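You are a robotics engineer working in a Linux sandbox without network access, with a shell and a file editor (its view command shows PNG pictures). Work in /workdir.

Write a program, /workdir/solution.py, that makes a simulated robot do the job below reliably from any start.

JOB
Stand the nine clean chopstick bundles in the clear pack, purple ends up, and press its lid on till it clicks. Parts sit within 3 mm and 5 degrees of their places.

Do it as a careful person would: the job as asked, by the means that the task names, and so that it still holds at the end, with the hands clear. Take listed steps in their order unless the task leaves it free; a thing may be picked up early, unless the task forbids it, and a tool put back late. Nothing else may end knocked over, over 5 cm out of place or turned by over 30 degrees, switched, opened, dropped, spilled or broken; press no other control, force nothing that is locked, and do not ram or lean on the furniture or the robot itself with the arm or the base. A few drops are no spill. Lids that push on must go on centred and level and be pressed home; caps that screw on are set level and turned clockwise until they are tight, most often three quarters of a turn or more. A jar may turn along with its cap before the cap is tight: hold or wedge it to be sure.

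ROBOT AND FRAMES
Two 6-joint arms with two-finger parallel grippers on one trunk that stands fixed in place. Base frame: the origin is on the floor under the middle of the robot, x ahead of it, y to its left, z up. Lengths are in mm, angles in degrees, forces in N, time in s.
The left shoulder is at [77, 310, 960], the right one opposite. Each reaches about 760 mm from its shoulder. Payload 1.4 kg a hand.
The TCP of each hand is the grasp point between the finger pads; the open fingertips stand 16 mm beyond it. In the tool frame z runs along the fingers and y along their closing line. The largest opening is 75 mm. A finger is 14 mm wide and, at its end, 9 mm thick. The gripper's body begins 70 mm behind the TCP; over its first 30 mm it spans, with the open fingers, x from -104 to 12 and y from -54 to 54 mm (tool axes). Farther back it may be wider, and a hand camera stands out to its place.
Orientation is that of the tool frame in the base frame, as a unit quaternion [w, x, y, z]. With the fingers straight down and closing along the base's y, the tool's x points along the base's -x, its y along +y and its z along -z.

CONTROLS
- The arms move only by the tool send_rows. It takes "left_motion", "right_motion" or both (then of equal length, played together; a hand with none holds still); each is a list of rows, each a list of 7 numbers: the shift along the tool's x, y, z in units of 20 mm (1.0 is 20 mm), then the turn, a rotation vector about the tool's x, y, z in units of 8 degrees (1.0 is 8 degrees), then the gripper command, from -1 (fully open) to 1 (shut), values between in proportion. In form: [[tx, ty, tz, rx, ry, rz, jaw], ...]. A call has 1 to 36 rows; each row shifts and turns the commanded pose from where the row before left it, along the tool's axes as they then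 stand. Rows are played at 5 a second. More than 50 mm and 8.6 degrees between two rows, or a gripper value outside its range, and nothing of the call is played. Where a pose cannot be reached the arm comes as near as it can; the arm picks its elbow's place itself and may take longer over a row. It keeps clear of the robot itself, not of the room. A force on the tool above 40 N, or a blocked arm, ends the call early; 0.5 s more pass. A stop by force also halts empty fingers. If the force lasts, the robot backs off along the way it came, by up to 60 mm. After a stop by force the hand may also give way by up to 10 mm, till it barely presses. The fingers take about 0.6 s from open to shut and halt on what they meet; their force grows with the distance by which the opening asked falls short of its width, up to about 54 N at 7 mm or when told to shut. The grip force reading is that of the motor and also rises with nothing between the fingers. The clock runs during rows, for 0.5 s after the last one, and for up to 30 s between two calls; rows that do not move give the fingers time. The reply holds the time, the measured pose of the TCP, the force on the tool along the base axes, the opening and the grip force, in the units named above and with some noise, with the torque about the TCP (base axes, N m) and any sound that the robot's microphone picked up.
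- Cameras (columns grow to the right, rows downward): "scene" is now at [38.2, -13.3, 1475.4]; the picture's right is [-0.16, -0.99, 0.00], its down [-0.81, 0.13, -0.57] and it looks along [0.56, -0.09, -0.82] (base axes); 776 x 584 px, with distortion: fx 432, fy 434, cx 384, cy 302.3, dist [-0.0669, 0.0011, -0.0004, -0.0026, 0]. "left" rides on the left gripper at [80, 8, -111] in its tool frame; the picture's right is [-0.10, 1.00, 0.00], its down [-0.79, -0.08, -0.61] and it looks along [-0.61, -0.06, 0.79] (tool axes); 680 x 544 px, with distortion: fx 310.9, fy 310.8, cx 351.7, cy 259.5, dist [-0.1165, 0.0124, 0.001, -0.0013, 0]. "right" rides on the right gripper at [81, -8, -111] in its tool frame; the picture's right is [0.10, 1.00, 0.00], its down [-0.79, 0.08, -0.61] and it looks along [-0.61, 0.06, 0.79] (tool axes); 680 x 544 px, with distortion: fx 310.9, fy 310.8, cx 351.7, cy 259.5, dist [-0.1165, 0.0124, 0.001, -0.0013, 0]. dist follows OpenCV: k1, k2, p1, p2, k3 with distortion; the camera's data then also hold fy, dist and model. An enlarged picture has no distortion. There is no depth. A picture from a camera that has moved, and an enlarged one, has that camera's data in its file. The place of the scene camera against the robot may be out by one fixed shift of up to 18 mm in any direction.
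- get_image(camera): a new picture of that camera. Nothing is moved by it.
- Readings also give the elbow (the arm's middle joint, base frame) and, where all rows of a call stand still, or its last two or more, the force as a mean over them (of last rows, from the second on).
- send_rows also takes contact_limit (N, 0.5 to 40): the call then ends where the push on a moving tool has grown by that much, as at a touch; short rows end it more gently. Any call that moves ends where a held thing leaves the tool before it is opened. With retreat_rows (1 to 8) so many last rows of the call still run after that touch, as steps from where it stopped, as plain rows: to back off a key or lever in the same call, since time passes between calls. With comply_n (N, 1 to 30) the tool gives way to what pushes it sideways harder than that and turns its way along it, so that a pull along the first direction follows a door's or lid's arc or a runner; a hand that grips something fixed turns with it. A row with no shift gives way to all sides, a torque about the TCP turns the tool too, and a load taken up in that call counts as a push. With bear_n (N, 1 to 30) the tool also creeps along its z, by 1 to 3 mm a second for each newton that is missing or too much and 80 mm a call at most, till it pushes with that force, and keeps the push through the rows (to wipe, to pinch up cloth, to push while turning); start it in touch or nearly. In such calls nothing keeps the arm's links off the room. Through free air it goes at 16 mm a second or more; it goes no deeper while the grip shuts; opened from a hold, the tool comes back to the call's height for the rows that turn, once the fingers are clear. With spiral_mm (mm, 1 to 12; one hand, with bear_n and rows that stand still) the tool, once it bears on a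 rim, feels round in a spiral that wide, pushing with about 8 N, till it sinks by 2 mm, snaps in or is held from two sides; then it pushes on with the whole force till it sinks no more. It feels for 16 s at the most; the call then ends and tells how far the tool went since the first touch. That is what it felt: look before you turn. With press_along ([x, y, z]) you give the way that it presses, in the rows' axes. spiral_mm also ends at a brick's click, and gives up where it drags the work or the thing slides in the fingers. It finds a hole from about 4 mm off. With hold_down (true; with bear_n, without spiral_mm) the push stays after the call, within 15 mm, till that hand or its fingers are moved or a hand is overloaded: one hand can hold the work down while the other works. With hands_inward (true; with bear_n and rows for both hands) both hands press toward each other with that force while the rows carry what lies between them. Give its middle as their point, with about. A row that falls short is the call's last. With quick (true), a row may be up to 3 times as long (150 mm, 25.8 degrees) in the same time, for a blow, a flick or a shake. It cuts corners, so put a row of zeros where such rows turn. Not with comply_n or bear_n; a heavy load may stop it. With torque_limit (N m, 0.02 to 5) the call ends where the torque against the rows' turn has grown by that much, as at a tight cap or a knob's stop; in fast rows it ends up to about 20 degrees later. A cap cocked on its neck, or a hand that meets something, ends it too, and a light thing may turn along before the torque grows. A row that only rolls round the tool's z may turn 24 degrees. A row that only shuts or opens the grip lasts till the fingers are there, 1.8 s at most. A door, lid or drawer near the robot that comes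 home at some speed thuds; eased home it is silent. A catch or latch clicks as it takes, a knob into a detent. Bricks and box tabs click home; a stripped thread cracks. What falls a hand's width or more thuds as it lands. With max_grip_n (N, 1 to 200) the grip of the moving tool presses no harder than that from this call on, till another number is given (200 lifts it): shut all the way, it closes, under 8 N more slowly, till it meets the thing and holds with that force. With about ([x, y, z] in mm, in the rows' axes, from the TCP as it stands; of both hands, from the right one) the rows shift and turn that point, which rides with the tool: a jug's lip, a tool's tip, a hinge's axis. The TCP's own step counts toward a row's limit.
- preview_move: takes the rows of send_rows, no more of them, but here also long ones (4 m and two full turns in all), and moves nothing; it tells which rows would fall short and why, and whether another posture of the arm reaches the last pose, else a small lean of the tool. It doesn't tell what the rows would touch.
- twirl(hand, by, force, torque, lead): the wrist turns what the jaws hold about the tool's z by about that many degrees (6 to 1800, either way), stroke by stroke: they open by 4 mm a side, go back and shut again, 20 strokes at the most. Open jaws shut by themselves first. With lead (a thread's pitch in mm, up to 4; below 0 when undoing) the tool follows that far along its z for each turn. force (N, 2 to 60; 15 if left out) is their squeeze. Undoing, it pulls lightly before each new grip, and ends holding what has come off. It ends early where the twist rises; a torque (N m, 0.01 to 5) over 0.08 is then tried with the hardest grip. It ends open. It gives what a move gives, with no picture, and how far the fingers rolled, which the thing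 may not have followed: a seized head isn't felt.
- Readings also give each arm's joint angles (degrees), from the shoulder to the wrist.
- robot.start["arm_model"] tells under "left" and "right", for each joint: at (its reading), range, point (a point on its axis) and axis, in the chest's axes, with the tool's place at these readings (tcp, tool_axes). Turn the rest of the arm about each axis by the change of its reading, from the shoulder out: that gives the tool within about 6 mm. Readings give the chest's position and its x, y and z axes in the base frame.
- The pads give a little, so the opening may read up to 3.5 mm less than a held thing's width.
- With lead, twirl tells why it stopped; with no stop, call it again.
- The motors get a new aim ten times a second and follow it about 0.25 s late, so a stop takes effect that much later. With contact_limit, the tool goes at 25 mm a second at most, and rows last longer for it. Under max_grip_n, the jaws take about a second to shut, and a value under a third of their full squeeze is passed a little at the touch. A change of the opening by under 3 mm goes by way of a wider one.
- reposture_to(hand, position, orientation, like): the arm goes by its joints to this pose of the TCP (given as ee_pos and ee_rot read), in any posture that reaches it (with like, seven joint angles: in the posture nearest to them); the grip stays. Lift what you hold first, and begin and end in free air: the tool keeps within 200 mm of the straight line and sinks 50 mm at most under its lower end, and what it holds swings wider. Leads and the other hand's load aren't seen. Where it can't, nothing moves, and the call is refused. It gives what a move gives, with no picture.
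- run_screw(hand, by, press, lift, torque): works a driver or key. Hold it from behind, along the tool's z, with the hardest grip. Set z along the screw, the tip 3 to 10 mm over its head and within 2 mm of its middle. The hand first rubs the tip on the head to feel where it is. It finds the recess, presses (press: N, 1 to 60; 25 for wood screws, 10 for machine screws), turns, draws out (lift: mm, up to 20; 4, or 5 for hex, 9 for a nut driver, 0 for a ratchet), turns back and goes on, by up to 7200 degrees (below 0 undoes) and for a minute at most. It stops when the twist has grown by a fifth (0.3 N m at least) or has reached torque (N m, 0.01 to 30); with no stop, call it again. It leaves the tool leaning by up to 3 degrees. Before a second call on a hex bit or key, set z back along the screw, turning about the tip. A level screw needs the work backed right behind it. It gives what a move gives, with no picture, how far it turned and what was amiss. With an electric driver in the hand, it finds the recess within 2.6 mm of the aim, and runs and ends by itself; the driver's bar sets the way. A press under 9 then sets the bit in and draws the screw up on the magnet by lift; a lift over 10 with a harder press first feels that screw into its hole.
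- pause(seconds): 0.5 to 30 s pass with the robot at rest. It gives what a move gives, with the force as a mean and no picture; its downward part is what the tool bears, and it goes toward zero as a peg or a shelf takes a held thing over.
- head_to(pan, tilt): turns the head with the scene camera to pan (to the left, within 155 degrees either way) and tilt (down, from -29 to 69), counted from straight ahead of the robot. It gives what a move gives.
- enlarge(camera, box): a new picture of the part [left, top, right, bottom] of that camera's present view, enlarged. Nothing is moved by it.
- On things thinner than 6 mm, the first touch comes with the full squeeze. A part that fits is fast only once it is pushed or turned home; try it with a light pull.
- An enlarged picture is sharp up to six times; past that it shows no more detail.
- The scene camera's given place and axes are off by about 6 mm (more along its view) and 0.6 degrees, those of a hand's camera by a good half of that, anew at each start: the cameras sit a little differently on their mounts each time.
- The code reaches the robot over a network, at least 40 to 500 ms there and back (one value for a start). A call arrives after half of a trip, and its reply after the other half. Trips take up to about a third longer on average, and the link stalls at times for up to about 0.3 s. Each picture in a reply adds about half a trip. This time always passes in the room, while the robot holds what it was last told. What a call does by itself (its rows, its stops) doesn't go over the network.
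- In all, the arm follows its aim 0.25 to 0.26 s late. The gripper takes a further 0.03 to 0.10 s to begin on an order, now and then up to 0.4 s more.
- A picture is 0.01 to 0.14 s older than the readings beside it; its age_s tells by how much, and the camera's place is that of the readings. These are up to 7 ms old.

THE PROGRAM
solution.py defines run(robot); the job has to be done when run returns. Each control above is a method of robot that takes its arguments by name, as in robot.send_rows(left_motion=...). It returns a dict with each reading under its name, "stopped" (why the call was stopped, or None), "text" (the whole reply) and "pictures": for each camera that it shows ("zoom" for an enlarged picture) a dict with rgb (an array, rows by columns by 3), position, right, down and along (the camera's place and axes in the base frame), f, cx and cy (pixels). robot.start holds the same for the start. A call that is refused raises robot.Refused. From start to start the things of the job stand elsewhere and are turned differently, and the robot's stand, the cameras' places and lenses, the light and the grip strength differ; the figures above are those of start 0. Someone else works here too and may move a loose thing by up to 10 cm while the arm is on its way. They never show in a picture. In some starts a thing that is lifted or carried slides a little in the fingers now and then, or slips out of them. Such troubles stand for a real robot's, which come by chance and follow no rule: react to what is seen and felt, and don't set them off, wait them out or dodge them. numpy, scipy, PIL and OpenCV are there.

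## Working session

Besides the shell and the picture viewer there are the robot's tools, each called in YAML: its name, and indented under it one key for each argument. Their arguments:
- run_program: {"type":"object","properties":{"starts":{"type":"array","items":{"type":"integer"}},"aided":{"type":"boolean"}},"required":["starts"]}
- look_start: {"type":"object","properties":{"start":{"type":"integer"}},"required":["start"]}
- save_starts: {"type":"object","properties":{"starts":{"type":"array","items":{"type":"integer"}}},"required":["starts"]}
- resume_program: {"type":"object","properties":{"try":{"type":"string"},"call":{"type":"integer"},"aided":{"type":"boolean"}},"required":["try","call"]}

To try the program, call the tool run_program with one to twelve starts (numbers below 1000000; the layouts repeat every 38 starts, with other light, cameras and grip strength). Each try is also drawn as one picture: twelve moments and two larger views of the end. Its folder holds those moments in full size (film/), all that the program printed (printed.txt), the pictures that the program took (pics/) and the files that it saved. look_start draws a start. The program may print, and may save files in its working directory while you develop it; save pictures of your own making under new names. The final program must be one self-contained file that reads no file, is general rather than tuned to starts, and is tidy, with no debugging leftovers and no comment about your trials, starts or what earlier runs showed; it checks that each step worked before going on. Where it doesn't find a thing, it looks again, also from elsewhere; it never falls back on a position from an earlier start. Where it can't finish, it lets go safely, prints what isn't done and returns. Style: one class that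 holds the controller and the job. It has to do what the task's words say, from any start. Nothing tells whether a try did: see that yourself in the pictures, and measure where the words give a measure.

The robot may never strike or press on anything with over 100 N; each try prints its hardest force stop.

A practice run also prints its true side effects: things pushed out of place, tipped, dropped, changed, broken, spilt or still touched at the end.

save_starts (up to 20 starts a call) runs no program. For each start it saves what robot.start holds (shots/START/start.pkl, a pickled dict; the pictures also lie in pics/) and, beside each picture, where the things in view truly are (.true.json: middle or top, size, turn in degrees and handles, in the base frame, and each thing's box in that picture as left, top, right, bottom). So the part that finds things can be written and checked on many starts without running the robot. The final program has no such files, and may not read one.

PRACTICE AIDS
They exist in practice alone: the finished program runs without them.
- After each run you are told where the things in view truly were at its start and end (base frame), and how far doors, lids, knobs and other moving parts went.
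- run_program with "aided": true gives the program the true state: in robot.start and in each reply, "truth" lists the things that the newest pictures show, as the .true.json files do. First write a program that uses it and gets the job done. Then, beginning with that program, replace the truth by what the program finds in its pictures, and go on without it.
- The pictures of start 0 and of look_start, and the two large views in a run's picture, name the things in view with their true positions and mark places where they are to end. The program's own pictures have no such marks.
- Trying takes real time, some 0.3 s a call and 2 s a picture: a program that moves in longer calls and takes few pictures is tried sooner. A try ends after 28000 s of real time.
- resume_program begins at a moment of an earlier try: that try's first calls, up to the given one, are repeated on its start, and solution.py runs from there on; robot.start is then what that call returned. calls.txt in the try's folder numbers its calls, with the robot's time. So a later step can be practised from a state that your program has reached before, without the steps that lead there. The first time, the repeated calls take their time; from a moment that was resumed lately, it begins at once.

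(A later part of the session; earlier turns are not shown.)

```bash
cd /workdir; ls; ls dev; wc -l src/*.py; cat dev/mk.sh
```

```text
__pycache__
dev
pics
runs
shots
solution.py
src
start0
base.py
boxcal.py
cal.pkl
calls.py
dbg.py
dropview.py
exp_a.py
exp_b.py
exp_c.py
exp_cal.py
exp_d.py
exp_e.py
exp_f.py
exp_g.py
exp_h.py
exp_j.py
exp_k.py
exp_m.py
exp_n.py
fake.py
hc.py
ho.py
hunt.py
hunt2.py
hv.py
ik.py
kin.py
kinlid.py
kinsim.py
l1.py
l2.py
l3.py
l4.py
l5.py
l6.py
m1.py
m2.pkl
m2.py
m3.py
m4.py
m5.py
m6.py
m7.pkl
m7.py
m8.py
m9.py
mk.sh
mont.py
plot_trace.py
r1.py
r2.py
r3.py
r4.py
sol.py
src_021
src_025
t1.py
t2.py
t3.py
vis.py
  271 src/a_head.py
  140 src/b_edges.py
  241 src/c_core.py
  112 src/d_move.py
  182 src/e_survey.py
  192 src/f_pick.py
   94 src/g_fill.py
  196 src/h_lid.py
   50 src/i_work.py
 1478 total
#!/bin/bash
# usage: mk.sh [exp]  -> builds dev/sol.py and solution.py
cd /workdir; cat src/[a-z]_*.py > dev/sol.py
if [ -n "$1" ]; then cat dev/sol.py dev/dbg.py dev/$1.py > solution.py; else cp dev/sol.py solution.py; fi
python3 -m py_compile solution.py
```

```bash
cd /workdir; cat src/a_head.py src/b_edges.py
```

```text
"""Stands nine chopstick bundles in their pack, purple ends up, and presses the lid on.

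Lengths are in mm and angles in degrees. A pose is a 4 x 4 matrix in the base frame.
A bundle's z points to its purple end and its x runs across the flat sleeves.
The pack and the lid have their origin on the table, z up, and the lid's x along its tab.
"""
import itertools
from functools import partial

import cv2
import numpy as np
from scipy import ndimage
from scipy.interpolate import BPoly
from scipy.spatial.transform import Rotation

SIGN = {'left': 1.0, 'right': -1.0}
OTHER = {'left': 'right', 'right': 'left'}
TABLE = 740.0
PITCH = 31.0            # from cell to cell
DIVIDER_TOP = 129.0     # heights above the table
PACK_RIM = 148.0
PACK_FLOOR = 12.0
LID_SEAT = 126.0
LID_HEIGHT = 132.5      # without its tab
TAB = np.array([28.0, 2.0, 16.2])       # half sizes
CARDS = 320.0           # how far behind the pack the instruction cards stand
FRONT = 135.0           # how far before it the table ends
HALF_LENGTH = 120.0     # of a bundle
EMPTY = 1.3             # shut fingers that read less than this hold nothing
SAG = np.array([0.05, 0.08, 0.23, 0.85])        # how far the joints yield unread, for each N m
DROOP = np.array([0, 0, -2, 0, -1, 0])          # of an arm as a whole, against its readings
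LEVERS = np.array([[4, 0, -0.75, 0, 0, 0], [0, -1.5, 0, 0, 0, 0], [0, -0.5, 0, 0, 0, 0]])
PLAY = [0.4] * 3 + [0.1] * 3                    # what no model of the arm foretells
JOINT_RANGE = [-95, -80, 38, -82, -82, -112], [95, 110, 168, 82, 82, 112]
LOOKOUTS = [((30, 150, 30), (-15, -30), (65, 55, 45)),      # targets by the pack, with headings and dips
            ((20, 290, 10), (0, 15, -15), (70, 60, 50)),
            ((30, 120, 60), (-70, -55), (50, 40)),
            ((130, 0, 110), (-40, -30, -50), (45, 35, 55))]
X, Y, Z = np.eye(3)
inv = np.linalg.inv
norm = np.linalg.norm


def turn(vector):
    """The matrix of a rotation vector, or of each of many."""
    if np.ndim(vector) == 1:
        return cv2.Rodrigues(np.radians(np.asarray(vector, float)))[0]
    return Rotation.from_rotvec(vector, degrees=True).as_matrix()


def pose(place=(0, 0, 0), axes=np.eye(3)):
    T = np.zeros(max(np.shape(place)[:-1], np.shape(axes)[:-2]) + (4, 4))
    T[..., :3, :3], T[..., :3, 3], T[..., 3, 3] = axes, place, 1
    return T


def nudge(step):
    """The pose for three shifts and a rotation vector."""
    step = np.asarray(step)
    return pose(step[..., :3], turn(step[..., 3:]))


def gap(A, B):
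    """The step that leads from pose A to pose B, along A's axes."""
    D = inv(A) @ B
    return np.concatenate([D[..., :3, 3], Rotation.from_matrix(D[..., :3, :3]).as_rotvec(degrees=True)], -1)


def carry(T, points):
    return (np.insert(np.asarray(points, float), 3, 1, -1) @ np.swapaxes(T, -1, -2))[..., :3]


def unit(vectors):
    return vectors / (norm(vectors, axis=-1, keepdims=True) + 1e-12)


def pointing(heading, dip, roll=0):
    """Tool axes for fingers that point along a heading and dip below the level."""
    return turn(Z * heading) @ turn(Y * (90 + dip)) @ turn(Z * roll)


def box(T, x, y, z):
    """A solid, as its middle's pose and its half sizes, from three spans along T's axes."""
    spans = np.array([x, y, z], float)
    return T @ pose(spans.mean(1)), np.abs(np.diff(spans)[:, 0]) / 2


def grid(*spans):
    """Points about 2 mm apart, from a span or a single value for each axis."""
    steps = [np.linspace(np.min(span), np.max(span), int(np.ptp(span) / 2) + 1) for span in spans]
    return np.stack(np.meshgrid(*steps), -1).reshape(-1, 3)


def links(side, q):
    """The tool's pose, and the four points from shoulder to wrist, at these joint angles."""
    swing, shoulder, elbow, pitch, yaw, roll = np.transpose(q)[..., None]
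    axes, place, points = turn(Z * swing), np.array([60, 300 * SIGN[side], 960]), []
    for bend, link in zip((0, shoulder, elbow - 90, pitch), ([20, 0, 0], [0, 0, 264], [245, 0, 60], [74, 0, 0])):
        axes = axes @ turn(Y * bend)
        place = place + axes @ link
        points.append(place)
    axes = axes @ turn(Z * yaw) @ turn(Y * 90) @ turn(Z * roll)
    return pose(place + axes @ [44, 0, 166.3], axes), np.stack(points, -2)


def joints(side, T):
    """The joint angles for a tool pose, and how far they keep from their limits."""
    upper, fore = 264, np.hypot(245, 60)
    x, y, z = (carry(T, [-44, 0, -166.3]) - [60, 300 * SIGN[side], 960]).T
    swing = np.degrees(np.arctan2(y, x))
    ahead, aside, above = np.moveaxis(turn(Z * -swing[..., None]) @ T[..., :3, :3], (-2, -1), (0, 1))
    dip = np.arctan2(-above[2], ahead[2])
    out, up = np.hypot(x, y) - 20 - 74 * np.cos(dip), z + 74 * np.sin(dip)
    span = np.hypot(out, up)
    bend = np.arccos(np.clip((span ** 2 - upper ** 2 - fore ** 2) / (2 * upper * fore), -1, 1))
    shoulder = np.degrees(np.arctan2(out, up) - np.arctan2(fore * np.sin(bend), upper + fore * np.cos(bend)))
    elbow = np.degrees(bend + np.arctan2(60, 245))
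    pitch = np.degrees(dip) + 90 - shoulder - elbow
    yaw = np.degrees(np.arcsin(np.clip(aside[2], -1, 1)))
    below = -ahead * np.sin(dip) - above * np.cos(dip)
    roll = np.degrees(np.arctan2(-below[1], below[0]))
    margin = np.min([118 - shoulder, shoulder + 88, 175 - elbow, upper + fore - span - 4,
                     88 - abs(pitch), 88 - abs(yaw), 118 - abs(roll), 100 - abs(swing)], 0)
    return np.transpose([swing, shoulder, elbow, pitch, yaw, roll]), margin


def curve(stations, shares):
    """Points of a smooth curve from the first station to the last, bent toward those between."""
    return BPoly(np.array(stations)[:, None], [0, 1])(shares)


def sweep(side, stations):
    """Tool poses, one row apart, while the joints ease along a curve of angles."""
    shares = np.linspace(0, 1, 25)
    angles = curve(stations, shares)
    poses = links(side, angles)[0]
    steps = gap(poses[:-1], poses[1:])
    paces = [norm(steps[:, :3], axis=1) / 40, norm(steps[:, 3:], axis=1) / 7, np.abs(np.diff(angles.T)).max(0) / 6]
    rows = np.cumsum([0, *np.max(paces, 0) + 1e-6])
    marks = np.cumsum(np.convolve(np.ones(int(rows[-1]) + 1), np.ones(4)))
    return list(links(side, curve(stations, np.interp(marks / marks[-1] * rows[-1], rows, shares)))[0])


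def weight_torques(side, q):
    """Roughly what the arm's weight asks of its second to fifth joint, in N m."""
    T, P = links(side, q)
    across = turn(Z * q[0]) @ Y
    axes = [across, across, across, np.cross(unit(P[3] - P[2]), across)]
    places = np.array([(P[0] + P[1]) / 2, (P[1] + P[2]) / 2, P[3], P[3] + T[:3, :3] @ [6, 0, 58]])
    weights = np.array([1.2, 1.0, 0.4, 0.95])[:, None] * -9.8e-3 * Z
    return np.array([np.cross(places[j:] - P[j], weights[j:]).sum(0) @ axes[j] for j in range(4)])


def hand_solids(T, opening):
    half = opening / 2
    solids = [box(T, (-104, 12), (-max(half + 17, 44), max(half + 17, 44)), (-100, -70)),
              box(T, (-82, -6), (-38, 38), (-200, -100)), box(T, (10, 96), (-22, 22), (-135, -97))]
    for way in (1, -1):
        for back, thick, span in ((10, 10, (-4, 16)), (32, 13, (-30, -4)), (70, 16, (-70, -30))):
            solids.append(box(T, (-back, 7), (way * half, way * (half + thick)), span))
    return solids


def bones(side, T):
    """Points down the middle of an arm from its elbow to its fingers, which keep within 50 mm of them."""
    points = links(side, joints(side, T)[0])[1]
    forearm = np.moveaxis(np.linspace(points[..., 1, :], points[..., 2, :], 7), 0, -2)
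    hand = [[-44, 0, -166], [-75, 0, -90], [-15, 0, -90], [65, 0, -111], [-15, 0, -25]]
    return np.concatenate([forearm, points[..., 2:, :].mean(-2, keepdims=True), carry(T, hand)], -2)


def arm_solids(side, T):
    q = joints(side, T)[0]
    P, across, solids = links(side, q)[1], turn(Z * q[0]) @ Y, []
    for a, b, r in zip(P, P[1:], (45, 42, 34)):
        along = unit(b - a)
        solids.append(box(pose(a, np.c_[along, across, np.cross(along, across)]),
                          (-r, norm(b - a) + r), (-r, r), (-r, r)))
    return solids


def thing_solids(kind, T):
    if kind == 'pack':
        return [box(T, (-52, 52), (-52, 52), (0, PACK_RIM)), box(T, (-63, 63), (-63, 63), (0, 42))]
    if kind == 'lid':
        return [box(T, (-52, 52), (-52, 52), (0, LID_HEIGHT)), box(T, (-28, 28), (-2, 2), (LID_HEIGHT, 165))]
    return [box(T, (-12, 12), (-13, 13), (-HALF_LENGTH, HALF_LENGTH))]


def cloud(solids):
    """Points that fill the solids."""
    points = []
    for T, half in solids:
        steps = [np.linspace(-h, h, 2 + int(h / 14)) for h in half]
        points.append(carry(T, np.stack(np.meshgrid(*steps), -1).reshape(-1, 3)))
    return np.vstack(points)


def clearance(points, solids):
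    """How far each point is from the nearest solid; below zero inside one."""
    frames, halves = (np.array(part, np.float32) for part in zip(*solids))
    local = inv(frames)[:, :3] @ np.float32(np.insert(np.reshape(points, (-1, 3)), 3, 1, 1).T)
    beyond = np.abs(local) - halves[..., None]
    distances = np.sqrt(np.square(np.maximum(beyond, 0)).sum(1)) + np.minimum(beyond.max(1), 0)
    return distances.min(0).reshape(np.shape(points)[:-1])


def hidden(points, eye, solids):
    """Which points lie behind a solid, as seen from the eye."""
    frames, halves = map(np.array, zip(*solids))
    start = (eye - frames[:, None, :3, 3]) @ frames[:, :3, :3]
    ray = (points - eye) @ frames[:, :3, :3] + 1e-9
    a, b = (-halves[:, None] - start) / ray, (halves[:, None] - start) / ray
    enter, leave = np.minimum(a, b).max(2), np.maximum(a, b).min(2)
    return ((enter < leave) & (enter > 0) & (enter < 0.985)).any(0)


def camera_pose(shot):
    u, _, v = np.linalg.svd(np.c_[shot['right'], shot['down'], shot['along']])
    return pose(shot['position'], u @ v)


def project(view, eye, points):
    """The pixels of points in a view whose camera has the pose eye."""
    x, y, z = np.moveaxis((points - eye[:3, 3]) @ eye[:3, :3], -1, 0)
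    x, y = x / np.maximum(z, 1), y / np.maximum(z, 1)
    k1, k2, p1, p2 = view['dist'][:4]
    r = np.minimum(x * x + y * y, 4)
    gain = 1 + k1 * r + k2 * r * r
    bent = [x * gain + 2 * p1 * x * y + p2 * (r + 2 * x * x), y * gain + p1 * (r + 2 * y * y) + 2 * p2 * x * y]
    return np.stack(bent, -1) * view['focal'] + view['centre']


def sample(image, pixels):
    """A one-channel image at these pixels; NaN outside it."""
    flat = np.float32(pixels).reshape(-1, 2)
    padded = np.pad(flat, ((0, 1024 - len(flat) % 1024), (0, 0))).reshape(-1, 1024, 2)
    values = cv2.remap(image, padded, None, cv2.INTER_LINEAR, borderValue=np.nan)
    return values.ravel()[:len(flat)].reshape(pixels.shape[:-1])


def layers(rgb):
    """How bright, dark, purple, red, warm and wooden each pixel is."""
    red, green, blue = np.moveaxis(np.log(cv2.GaussianBlur(np.float32(rgb), (0, 0), 0.7) + 12), 2, 0)
    purple = np.minimum((red + blue) / 2 - green, 2 * (blue - green) + 0.15)
    return {'bright': np.float32(rgb[..., 0]) / max(np.percentile(rgb[..., 0], 99), 100).astype(np.float32),
            'dark': np.float32(np.median(green) - green),
            'purple': np.clip(np.minimum(purple, 2 * (red - green) + 0.1) * 3, -0.1, 1),
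            'red': red - green,
            'warm': np.clip((red - blue) * 2.5, -0.6, 0.5),
            'wood': np.clip(np.minimum(red - green, green - blue) * 4 - 0.3, 0, 1)}


def strokes(start, end, outward, count):
    """Points along a straight edge, each followed by the edge's direction and its outward normal."""
    points = np.linspace(start, end, count)
    return np.c_[points, np.tile(np.r_[unit(np.subtract(end, start)), outward], (count, 1))]


def find_edges(profiles, offsets, pixel, is_line):
    """Where each profile falls from bright to dark, or has a thin line, and whether it clearly does."""
    step = offsets[1] - offsets[0]
    blur = max(0.8, 0.8 * pixel / step)
    strength = -2.5 * blur ** (1 + is_line) * ndimage.gaussian_filter1d(
        profiles, blur, axis=1, order=1 + is_line, mode='nearest')
    best = np.clip((strength * np.exp(-0.4 * (offsets / offsets[-1]) ** 2)).argmax(1), 1, len(offsets) - 2)
    before, peak, after = (strength[np.arange(len(best)), best + i] for i in (-1, 0, 1))
    shift = np.clip(0.5 * (before - after) / np.minimum(before - 2 * peak + after, -1e-9), -1, 1)
    return offsets[best] + shift * step, (peak > 0.04) & (best > 1) & (best < len(offsets) - 2)


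def pack_outlines(eye, thing):
    """Like the other outlines: for each part, the layer in which its edges show from this eye, and these edges."""
    lines = [strokes(a * 44 + b * offset + Z * DIVIDER_TOP, -a * 44 + b * offset + Z * DIVIDER_TOP, b, 18)
             for a, b in ((X, Y), (Y, X)) for offset in (-PITCH / 2, PITCH / 2)]
    return {'grid': ('bright', lines)}


def lid_outlines(eye, thing):
    middle, tab, near, far, corners = Z * (LID_HEIGHT + TAB[2]), [], [], [], []
    for a, b in itertools.combinations([X, -X, Y, -Y, Z, -Z], 2):
        if a @ b == 0 and (a @ (eye - middle - a * TAB) > 0) != (b @ (eye - middle - b * TAB) > 0):
            edge, along = middle + (a + b) * TAB, np.cross(a, b) * (TAB - 1.5)
            tab.append(strokes(edge - along, edge + along, a + b, int(norm(along) / 2.5) + 1))
    for out, along in ((X, Y), (-X, Y), (Y, X), (-Y, X)):
        facing = out @ eye > 52
        for height, way in ((0.3, -1), (11.5, 1)):
            if abs(out @ unit(eye - out * 52)) > 0.25:
                (near if facing else far).append(
                    strokes(out * 52 + along * 46 + Z * height, out * 52 - along * 46 + Z * height, Z * way, 12))
        if facing and abs(along @ eye) < out @ eye:
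            corners += [strokes(out * 52 + way * 52 + Z * 2, out * 52 + way * 52 + Z * 10, way, 5)
                        for way in (along, -along) if way @ eye < 52]
    return {'tab': ('purple', tab), 'corners': ('dark', corners), 'near rim': ('dark', near),
            'far rim': ('warm', [] if thing['hand'] else far)}


def bundle_outlines(eye, thing):
    corners = np.array([[x, y, 0] for x, y in itertools.product((-1, 1), (-1, 1))])
    corners = np.vstack([corners * [10, 13.1, 0], corners * [12.3, 8, 0]])
    bearing = np.cross(unit(corners - eye * [1, 1, 0]), unit(-eye * [1, 1, 0]))[:, 2]
    rims = corners[[bearing.argmin(), bearing.argmax()]]
    face, facing = 10 * np.sign(eye[0]), abs(eye[0]) > 0.8 * abs(eye[1])

    def silhouette(first, last, count):
        return [strokes(rim + Z * first, rim + Z * last, unit(rim - rims.mean(0)), count) for rim in rims]

    def end(way, face):
        return [strokes([face, -9, 120.3 * way], [face, 9, 120.3 * way], Z * way, 8)] * int(facing)

    flank = 12.5 * np.sign(eye[1])
    cuff = [strokes([12.3 * np.sign(eye[0]), -9, 80], [12.3 * np.sign(eye[0]), 9, 80], -Z, 8) if facing
            else strokes([-10, flank, 80], [10, flank, 80], -Z, 8)]
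    if thing['hand']:
        return {'band': ('purple', silhouette(84, 112, 10)), 'cuff': ('purple', cuff),
                'top': ('purple', end(1, face if eye[2] < HALF_LENGTH else -face)),
                'body': ('warm', silhouette(-112, -10, 24) * int(eye[2] > 300)),
                'foot': ('warm', end(-1, face) * int(eye[2] > 300))}
    if thing.get('stray'):
        return {'band': ('purple', silhouette(86, 114, 5)), 'cuff': ('purple', cuff),
                'sides': ('warm', silhouette(-114, 72, 28))}
    sides = [strokes([face, 13.1 * way, -114], [face, 13.1 * way, 72], Y * way, 28) for way in (1, -1)
             if facing and eye[1] * way - 13 < 0.03 * abs(eye[0])]
    return {'band': ('purple', silhouette(86, 114, 5)), 'sides': ('bright', sides),
            'ends': ('bright', end(1, face) + end(-1, face))}


OUTLINES = {'pack': pack_outlines, 'lid': lid_outlines, 'bundle': bundle_outlines}


def bundle_pattern(strip):
    """A bright bar with dark flanks and ends."""
    body = [strip('bright', 22, (a, 0), (a + 100, 0), 18) for a in (-110, 10)]
    flanks = [strip('bright', 22, (-105, 19 * s), (105, 19 * s), 6) for s in (1, -1)]
    ends = [strip('bright', 22, (126 * s, 0), (134 * s, 0), 12) for s in (1, -1)]
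    return np.mean(body, 0) - 0.7 * np.max(flanks, 0) - 0.3 * np.mean(ends, 0)


def pack_pattern(strip):
    """Four thin bright dividers, crossed, behind a wooden bar."""
    lines = []
    for a, b in (np.eye(2), np.eye(2)[::-1]):
        for offset in (-PITCH / 2, PITCH / 2):
            on, *beside = (strip('bright', DIVIDER_TOP, a * 42 + b * (offset + d), -a * 42 + b * (offset + d), 2)
                           for d in (0, -5, 5))
            lines.append(on - np.max(beside, 0))
    return np.min(lines, 0) + np.mean(lines, 0) + 0.2 * strip('wood', 30, (-58, -55), (-58, 55), 10)


def rings(radius, *heights):
    return np.array([turn(Z * angle) @ [radius, 0, height] for height in heights for angle in range(0, 360, 60)])


def square(height):
    return np.array([turn(Z * angle) @ [52, y, height] for angle in range(0, 360, 90) for y in range(-45, 46, 15)])


def plate(xs, heights):
    return np.array([[x, 0, LID_HEIGHT + height] for x in xs for height in heights])


# Points of a thing, with how much it speaks for the thing if they look purple or show the bare table.
MARKS = {'bundle': [('purple', 1, rings(9, 85, 100, 115)), ('purple', -0.5, rings(7, 55, 72)),
                    ('purple', -0.25, rings(7, 132)), ('table', -2, rings(9, *range(-115, 116, 23))),
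                    ('table', 0.7, rings(21, *range(-100, 101, 40))), ('table', 0.2, rings(6, -134, 134))],
         'lid': [('purple', 0.35, plate((-24, -16, 16, 24), (3, 11, 20, 29))),
                 ('table', -0.35, plate((-24, -16, 16, 24), (3, 11, 20, 29))),
                 ('purple', -0.35, np.vstack([plate((-38, 38), (4, 16, 28)), plate((-20, 0, 20), (-11, 43))])),
                 ('purple', 1, square(6)), ('purple', -0.5, square(22)), ('purple', -0.5, square(-10)),
                 ('table', -0.3, square(6)), ('table', 0.15, square(22)), ('table', 0.15, square(-10))]}


def purple_part(kind, T):
    """The solid that holds a thing's purple label, tab or end."""
    if kind == 'pack':
        return box(T, (-54, 54), (-54, 54), (40, 120))
    if kind == 'lid':
        return box(T, (-30, 30), (-5, 5), (129, 168))
    return box(T, (-15, 15), (-15, 15), (76, 124))


def attitudes(kind):
    """The ways in which a thing may have come to rest."""
    dips, step, rolls = (range(-90, 61, 6), 6, [0]) if kind == 'bundle' else (
        (-90, -78, -66, -15, 0, 15), 10, range(0, 180, 10))
    return [pointing(heading, dip, roll) for dip in dips for roll in rolls
            for heading in np.arange(0, 360, step / max(np.cos(np.radians(dip)), 0.01))]


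def evidence(views, layer, points):
    """A layer's mean over the views in which the points show; less if these are few."""
    values = np.array([sample(view[layer], project(view, view['eye'], points)) for view in views])
    return np.nansum(values, 0) / (1 + np.isfinite(values).sum(0, dtype=np.float32))


def blank(views, solid, value):
    """Paints out the purple that a known solid accounts for."""
    for view in views:
        cv2.fillConvexPoly(view['purple'], cv2.convexHull(np.int32(project(view, view['eye'], cloud([solid])))), value)


def tab_grip(heading, dip):
    """The pose, in the lid's frame, of a tool that holds the tab."""
    return pose(Z * (LID_HEIGHT + 18.5), pointing(heading, dip))


def lying(place, heading):
    """The pose of a bundle that lies flat on the table, its purple end along the heading."""
    return pose([*place[:2], TABLE + 12.5], turn(Z * heading) @ np.c_[Z, -Y, X])
```

```bash
cd /workdir; cat src/c_core.py src/d_move.py
```

```text
class Trouble(Exception):
    """A step of the job did not work."""


class Packer:
    """The job, with one joint estimate of where the things are and of how far off the arms and cameras read."""

    def __init__(self, robot):
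        self.robot = robot
        self.read, self.opening, self.clicked, self.closed = {}, {}, False, False
        self.setbacks, self.searching = 0, False
        self.take(robot.start)
        self.lens = {side: inv(self.read[side]) @ camera_pose(robot.start['pictures'][side]) for side in SIGN}
        self.state, self.cover, self.slot = np.zeros(0), np.zeros((0, 0)), {}
        self.things = {}
        self.random = np.random.default_rng(0)
        self.command = dict(self.read)
        self.jaw = {side: -1.0 for side in SIGN}
        self.restart('scene', [9] * 3 + [0.7] * 3)
        for side in SIGN:
            self.restart(side, [0.5, 0.7, 0.8, 3.2, 2.2, 2.2] + [0.06, 0.06, 0.15, 0.25] + [3.5] * 3 + [0.5] * 3)
            self.restart(side + ' camera', [2.5] * 3 + [0.3] * 3)
            self.restart(side + ' play', PLAY)

    # ------------------------------------------------------------------ what is known

    def restart(self, name, spread):
        """Sets a part of the state to zero, with this uncertainty."""
        if name not in self.slot:
            self.slot[name] = np.arange(len(spread)) + len(self.state)
            self.state, self.cover = np.pad(self.state, (0, len(spread))), np.pad(self.cover, (0, len(spread)))
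        self.fade(name, spread, 0)

    def fade(self, name, spread, keep):
        """Keeps only a share of what is known of a part of the state."""
        part = self.slot[name]
        self.state[part] *= keep
        self.cover[part] *= keep
        self.cover[:, part] *= keep
        self.cover[part, part] += (1 - keep ** 2) * np.square(spread)

    def doubt(self, name, spread):
        self.cover[self.slot[name], self.slot[name]] += np.square(spread)

    def take(self, reply):
        """Keeps the readings of a reply."""
        self.reply = reply
        self.clicked |= any(sound in str(reply.get('heard')) for sound in ('snap', 'click'))
        for side in SIGN:
            axes = Rotation.from_quat(np.roll(reply[side + '_ee_rot'], -1)).as_matrix()
            self.read[side] = pose(reply[side + '_ee_pos'], axes)
            self.opening[side] = reply[side + '_gripper_width']

    def hand(self, side, read=None):
        """Where the tool truly is at a reading."""
        read = self.read[side] if read is None else read
        q = joints(side, read)[0]
        error = self.state[self.slot[side]]
        sag = np.r_[0, (error[6:10] + SAG) * weight_torques(side, q), 0]
        mount = pose([60, 300 * SIGN[side], 960])
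        arm = mount @ nudge(DROOP + error[10:] + error[3:6] @ LEVERS) @ inv(mount) @ links(side, q + error[:6] + sag)[0]
        return arm @ inv(links(side, q)[0]) @ read @ nudge(self.state[self.slot[side + ' play']])

    def eye(self, view):
        """Where a view's camera truly is."""
        name = view['camera']
        if name == 'scene':
            error = self.state[self.slot[name]]
            return pose(view['pose'][:3, 3] + error[:3], turn(error[3:]) @ view['pose'][:3, :3])
        tool = self.hand(name, view['pose'] @ inv(self.lens[name]))
        return tool @ self.lens[name] @ nudge(self.state[self.slot[name + ' camera']])

    def where(self, name):
        thing = self.things[name]
        anchor = self.hand(thing['hand']) if thing['hand'] else thing['anchor']
        return anchor @ nudge(self.state[self.slot[name]]) @ thing['pose']

    def note(self, name, kind, T, spread=(6, 6, 0.3, 0.2, 0.2, 3)):
        """Records a thing that rests at about this pose."""
        self.things[name] = {'kind': kind, 'hand': None, 'anchor': pose(T[:3, 3]), 'pose': pose(axes=T[:3, :3])}
        self.restart(name, spread)

    def held(self, name):
        """The pose of a held thing in its tool's frame."""
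        return nudge(self.state[self.slot[name]]) @ self.things[name]['pose']

    def held_by(self, *sides):
        return [name for name, thing in self.things.items() if thing['hand'] in sides]

    def named(self, *kinds):
        return [name for name, thing in self.things.items() if thing['kind'] in kinds]

    def resting(self):
        return [name for name in self.named(*OUTLINES) if not self.things[name]['hand']]

    def solids(self, without=()):
        """The things and the arms as boxes; during a search also the space in which a lost thing may be."""
        solids = [box(pose(), (-400, 160), (-420, 420), (0, 895)), box(pose(), (-100, 20), (-60, 60), (0, 1400))]
        if 'pack' in self.things:
            pack = self.where('pack')
            solids.append(box(pack, (CARDS, CARDS + 300), (-700, 700), (0, 270)))
            if self.searching and 'lost' not in without:
                solids += [box(pack, (-min(r, FRONT), r), (-r, r), (0, top))
                           for r, top in ((CARDS, 150), (120, 240), (60, 410))]
        for name, thing in self.things.items():
            if name not in without:
                solids += thing_solids(thing['kind'], self.where(name))
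        for side in set(SIGN) - set(without):
            solids += hand_solids(self.hand(side), self.opening[side]) + arm_solids(side, self.read[side])
        return solids

    # ------------------------------------------------------------------ seeing

    def picture(self, camera, around=None):
        """A new view; an enlarged one if points are given that it has to show."""
        if around is None:
            reply = self.robot.get_image(camera=camera)
        else:
            pixels = project(self.whole, self.eye(self.whole), around)
            size = np.array(self.whole['bright'].shape[::-1])
            half = size * np.clip(np.ptp(pixels, axis=0) / size, 1 / 6, 1).max() / 2
            middle = np.clip((pixels.min(0) + pixels.max(0)) / 2, half, size - half)
            reply = self.robot.enlarge(camera=camera, box=[int(v) for v in np.r_[middle - half, middle + half]])
        shot = reply['pictures'][camera if around is None else 'zoom']
        if camera in SIGN:
            self.read[camera] = camera_pose(shot) @ inv(self.lens[camera])
        return dict(layers(np.asarray(shot['rgb'])), camera=camera, pose=camera_pose(shot),
                    focal=[shot['f'], shot.get('fy', shot['f'])], centre=[shot['cx'], shot['cy']],
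                    dist=shot.get('dist', np.zeros(4)))

    def linearise(self, function, parts):
        """A pose, and how it shifts and turns about the origin with each number of the state."""
        T = function()
        slopes = np.zeros((6, len(self.state)))
        for i in np.concatenate([self.slot[part] for part in parts]):
            self.state[i] += 1e-3
            D = function() @ inv(T)
            self.state[i] -= 1e-3
            slopes[:, i] = np.r_[D[:3, 3], D[2, 1], D[0, 2], D[1, 0]] / 1e-3
        return T, slopes

    def sightings(self, views, names):
        """For each view and thing, the points of its edges that should show."""
        def arm(side):
            return [side, side + ' play'] if side in SIGN else []

        poses = {name: self.linearise(lambda: self.where(name), [name] + arm(self.things[name]['hand']))
                 for name in names}
        solids = self.solids(without=[*names, 'lost'])
        own = {name: thing_solids(self.things[name]['kind'], poses[name][0]) for name in names}
        for view in views:
            camera = view['camera']
            parts = arm(camera) + [camera + ' camera' if camera in SIGN else camera]
            eye, eye_slopes = self.linearise(lambda: self.eye(view), parts)
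            for name, (T, slopes) in poses.items():
                others = solids + [solid for other in names if other != name for solid in own[other]]
                thing = self.things[name]
                for part, (layer, edge) in OUTLINES[thing['kind']](carry(inv(T), eye[:3, 3]), thing).items():
                    edge = np.vstack(edge + [np.zeros((0, 9))])
                    if not len(edge):
                        continue
                    points = carry(T, edge[:, :3])
                    across = unit(np.cross(points - eye[:3, 3], edge[:, 3:6] @ T[:3, :3].T))
                    across *= np.sign(np.sum(across * (edge[:, 6:] @ T[:3, :3].T), 1, keepdims=True) + 1e-9)
                    shown = np.isfinite(sample(view[layer], project(view, eye, points)))
                    shown &= ~hidden(points, eye[:3, 3], others)
                    if shown.any():
                        yield dict(name=name, part=part, view=view, eye=eye, image=view[layer], is_line=part == 'grid',
                                   points=points[shown], across=across[shown], slopes=slopes - eye_slopes)

    def search(self, views, names, cover):
        """Jumps to the one of many likely states whose outlines fit the views best."""
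        steps = self.random.multivariate_normal(np.zeros(len(cover)), cover, 3000, method='eigh')
        score = np.zeros(len(steps))
        for seen in self.sightings(views, names):
            if not seen['is_line']:
                twist = (steps @ seen['slopes'].T)[:, None]
                points = seen['points'] + twist[..., :3] + np.cross(twist[..., 3:], seen['points'])
                image = cv2.GaussianBlur(seen['image'], (0, 0), 1.5)
                inner, outer = (sample(image, project(seen['view'], seen['eye'], points + seen['across'] * d))
                                for d in (-5, 5))
                score += np.nansum(inner - outer, 1)
        self.state += steps[score.argmax()]

    def measure(self, views, names, reaches=(5, 3, 2, 2), rough=False):
        """Corrects the state by the edges of these things. Gives the share of each one's edges that fits."""
        before, firmness = self.state.copy(), inv(self.cover)
        for share in (1.6, 0.4, 0.1) if rough else ():
            self.search(views, names, self.cover * share)
        for reach in reaches:
            slopes, misses, noise, found, owner = [np.zeros((0, len(before)))], [], [], [], []
            for seen in self.sightings(views, names):
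                points, across = seen['points'], seen['across']
                pixel = norm(points - seen['eye'][:3, 3], axis=1) / seen['view']['focal'][0]
                offsets = np.linspace(-1, 1, 41) * (reach + 1.5 * np.median(pixel))
                profiles = sample(seen['image'], project(
                    seen['view'], seen['eye'], points[:, None] + across[:, None] * offsets[:, None]))
                miss, clear = find_edges(np.nan_to_num(profiles), offsets, np.median(pixel), seen['is_line'])
                slopes.append(np.c_[across, np.cross(points, across)] @ seen['slopes'])
                misses += list(miss)
                noise += list(np.maximum(np.hypot(0.35, 0.35 * pixel), reach / 5))
                found += list(clear & np.isfinite(profiles).all(1))
                owner += [(seen['name'], seen['part'])] * len(points)
            slopes, misses, noise, found = np.vstack(slopes), np.array(misses), np.array(noise), np.array(found, bool)
            step = np.zeros(len(before))
            for _ in range(10):
                weight = 0.2 * found / noise ** 2 / (1 + ((misses - slopes @ step) / noise) ** 2) ** 1.5
                firmer = firmness + slopes.T @ (slopes * weight[:, None])
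                step = np.linalg.solve(firmer, slopes.T @ (weight * misses) - firmness @ (self.state - before))
            self.state += step
        self.cover = inv(firmer)
        fits = found & (np.abs(misses - slopes @ step) < 2 * noise)
        shares = {name: {} for name in names}
        for name, part in set(owner):
            mine = np.array([o == (name, part) for o in owner])
            if mine.sum() >= 6:
                shares[name][part] = fits[mine].mean()
        return shares

    def scan(self, view, score, angles, middle, size):
        """Searches the table for a pattern of strips. Gives its matches, best first, as (score, place, angle)."""
        x, y = np.meshgrid(*[np.arange(-s / 2, s / 2, 2) + m for m, s in zip(middle, size)], indexing='ij')
        eye, flats = self.eye(view), {}

        def strip(layer, height, start, end, width):
            if (layer, height) not in flats:
                points = np.stack([x, y, np.full_like(x, TABLE + height)], -1)
                flats[layer, height] = np.nan_to_num(sample(view[layer], project(view, eye, points)))
            kernel = np.zeros((141, 141), np.uint8)
            ends = [np.int32((turn(Z * angle)[:2, :2] @ p / 2 + 70)[::-1] * 16).tolist() for p in (start, end)]
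            cv2.line(kernel, *ends, 255, max(1, width // 2 - 1), cv2.LINE_AA, 4)
            return cv2.filter2D(flats[layer, height], -1, np.float32(kernel) / kernel.sum())

        best, turned = np.full(x.shape, -np.inf), np.zeros(x.shape)
        for angle in angles:
            value = score(strip)
            turned[value > best] = angle
            best = np.maximum(best, value)
        peaks = np.nonzero(best == ndimage.maximum_filter(best, 15))
        return sorted(zip(best[peaks], np.c_[x[peaks], y[peaks]].tolist(), turned[peaks]), reverse=True)


    # ------------------------------------------------------------------ moving

    def aim(self, side, goal):
        """The reading at which the tool truly is at the goal."""
        read = goal
        for _ in range(3):
            read = goal @ inv(self.hand(side, read)) @ read
        return read

    def play(self, side, path, may_stop=False):
        """Sends a hand's command through these poses, and checks that it still has what it held."""
        before = self.read[side]
        for first in range(0, len(path), 36):
            poses = np.array([self.command[side], *path[first:first + 36]])
            steps = gap(poses[:-1], poses[1:]) / ([20] * 3 + [8] * 3)
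            self.take(self.robot.send_rows(**{side + '_motion': np.insert(steps, 6, self.jaw[side], 1).tolist()}))
            short = self.reply['stopped'] or 'out of reach' in self.reply['text']
            self.command[side] = self.read[side] if short else poses[-1]
            if short:
                break
        moved = norm(gap(before, self.read[side]) / ([200] * 3 + [40] * 3))
        self.fade(side + ' play', PLAY, np.exp(-moved - 0.05))
        for name in self.held_by(*SIGN):
            holder = self.things[name]['hand']
            if self.opening[holder] < EMPTY or holder == side and 'left the tool' in str(self.reply['stopped']):
                raise Trouble('the %s slipped out of the fingers' % self.things.pop(name)['kind'])
        if self.reply['stopped'] and not may_stop:
            raise Trouble('a move was ' + self.reply['stopped'])

    def glide(self, side, command, step, **options):
        """Takes the command to another along a straight line."""
        change = gap(self.command[side], command)
        count = int(max(norm(change[:3]) / step, norm(change[3:]) / min(step / 3, 7))) + 1
        self.play(side, self.command[side] @ nudge(np.linspace(0, change, count + 1)[1:]), **options)

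    def shift(self, side, vector, step=10, **options):
        self.glide(side, pose(vector) @ self.command[side], step, **options)

    def straight(self, side, goal, step=25, **options):
        """Moves the tool straight to a goal, keeping the offset by which the command has to lead it."""
        self.glide(side, self.aim(side, goal) @ inv(self.read[side]) @ self.command[side], step, **options)

    def settle(self, side, goal, within=1.5, tries=3):
        for _ in range(tries):
            error = gap(self.hand(side), goal)
            if norm(error[:3]) < within and norm(error[3:]) < within:
                return
            self.straight(side, goal)

    def room(self, side, without=(), opening=None):
        """A function that tells how far this arm and its load keep from all else, with the tool at a pose."""
        load = [name for name in self.held_by(side) if name not in without]
        points = hand_solids(pose(), self.opening[side] if opening is None else opening)
        for name in load:
            points += thing_solids(self.things[name]['kind'], self.held(name))
        points, others = cloud(points), self.solids(without=[side, *load, *without])

        def room(T):
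            body = carry(T, points)
            return min(clearance(body, others).min(), clearance(bones(side, T)[:9], others).min() - 50,
                       body[:, 2].min() - TABLE + 12)
        return room

    def peril(self, places):
        """How badly a thing would land from these places: from high up, near the table's edges or on the pack."""
        x, y, z = np.moveaxis(places - self.where('pack')[:3, 3], -1, 0)
        return z / 150 + np.maximum([(40 - x) / 30, (np.abs(y) - 230) / 40, (170 - np.hypot(x, y)) / 60], 0).sum(0)

    def route(self, side, goal, tries=300):
        """The joint angles that bend the arm's way to a pose so that it is free and short, or None."""
        room, start = self.room(side), self.hand(side)
        first, (last, margin) = joints(side, start)[0], joints(side, goal)
        wanted = min(30, room(start) - 4, room(goal) - 4)
        load = [self.held(name) for name in self.held_by(side)]
        for spread, slack in ((20, 0), (40, 0), (40, 0.2), (60, 0.2), (40, 0.4), (60, 0.4)) if margin > 0 else ():
            ways = np.repeat(np.linspace(first, last, 4)[:, None], tries, 1)
            noise = self.random.normal(size=(2, tries, 6)) * np.linspace(0, spread, tries)[:, None]
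            ways[1:3] = np.clip(ways[1:3] + noise, *JOINT_RANGE)
            angles = curve(ways, np.linspace(0, 1, 9))
            tools = links(side, angles.reshape(-1, 6))[0].reshape(9, tries, 4, 4)
            places = (tools @ (load + [pose()])[0])[..., :3, 3]
            steps = norm(np.diff(places, axis=0), axis=2) + norm(np.diff(angles, axis=0), axis=2)
            costs = np.sum(steps * (1 + len(load) * self.peril((places[1:] + places[:-1]) / 2)), 0)
            for way in ways.swapaxes(0, 1)[costs.argsort()]:
                if all(room(T) > wanted - slack * abs(wanted) for T in self.random.permutation(sweep(side, way))):
                    return way[1:3]
        return None

    def travel(self, side, goal, bends=None):
        """Takes the arm to a pose through free air, and lets it come to rest."""
        bends = self.route(side, goal) if bends is None else bends
        if bends is None:
            raise Trouble('the %s arm finds no free way' % side)
        first, last = (joints(side, T)[0] for T in (self.command[side], self.aim(side, goal)))
        path = sweep(side, [first, *bends, last])
        self.play(side, path + path[-1:] * 2)
        if norm(gap(self.hand(side), goal)[:3]) > 30:
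            raise Trouble('the %s arm fell short' % side)

    def grip(self, side, opening):
        """Sets the fingers' opening; 0 shuts them on what is between them."""
        self.jaw[side] = float(1 - min(opening, 75) / 37.5)
        self.play(side, [self.command[side]] * 3)

    @staticmethod
    def parking(side):
        return pose([250, 480 * SIGN[side], 1030], pointing(35 * SIGN[side], 70))

    def park(self, side):
        if norm(gap(self.hand(side), self.parking(side))[:3]) > 40:
            self.travel(side, self.parking(side))
```

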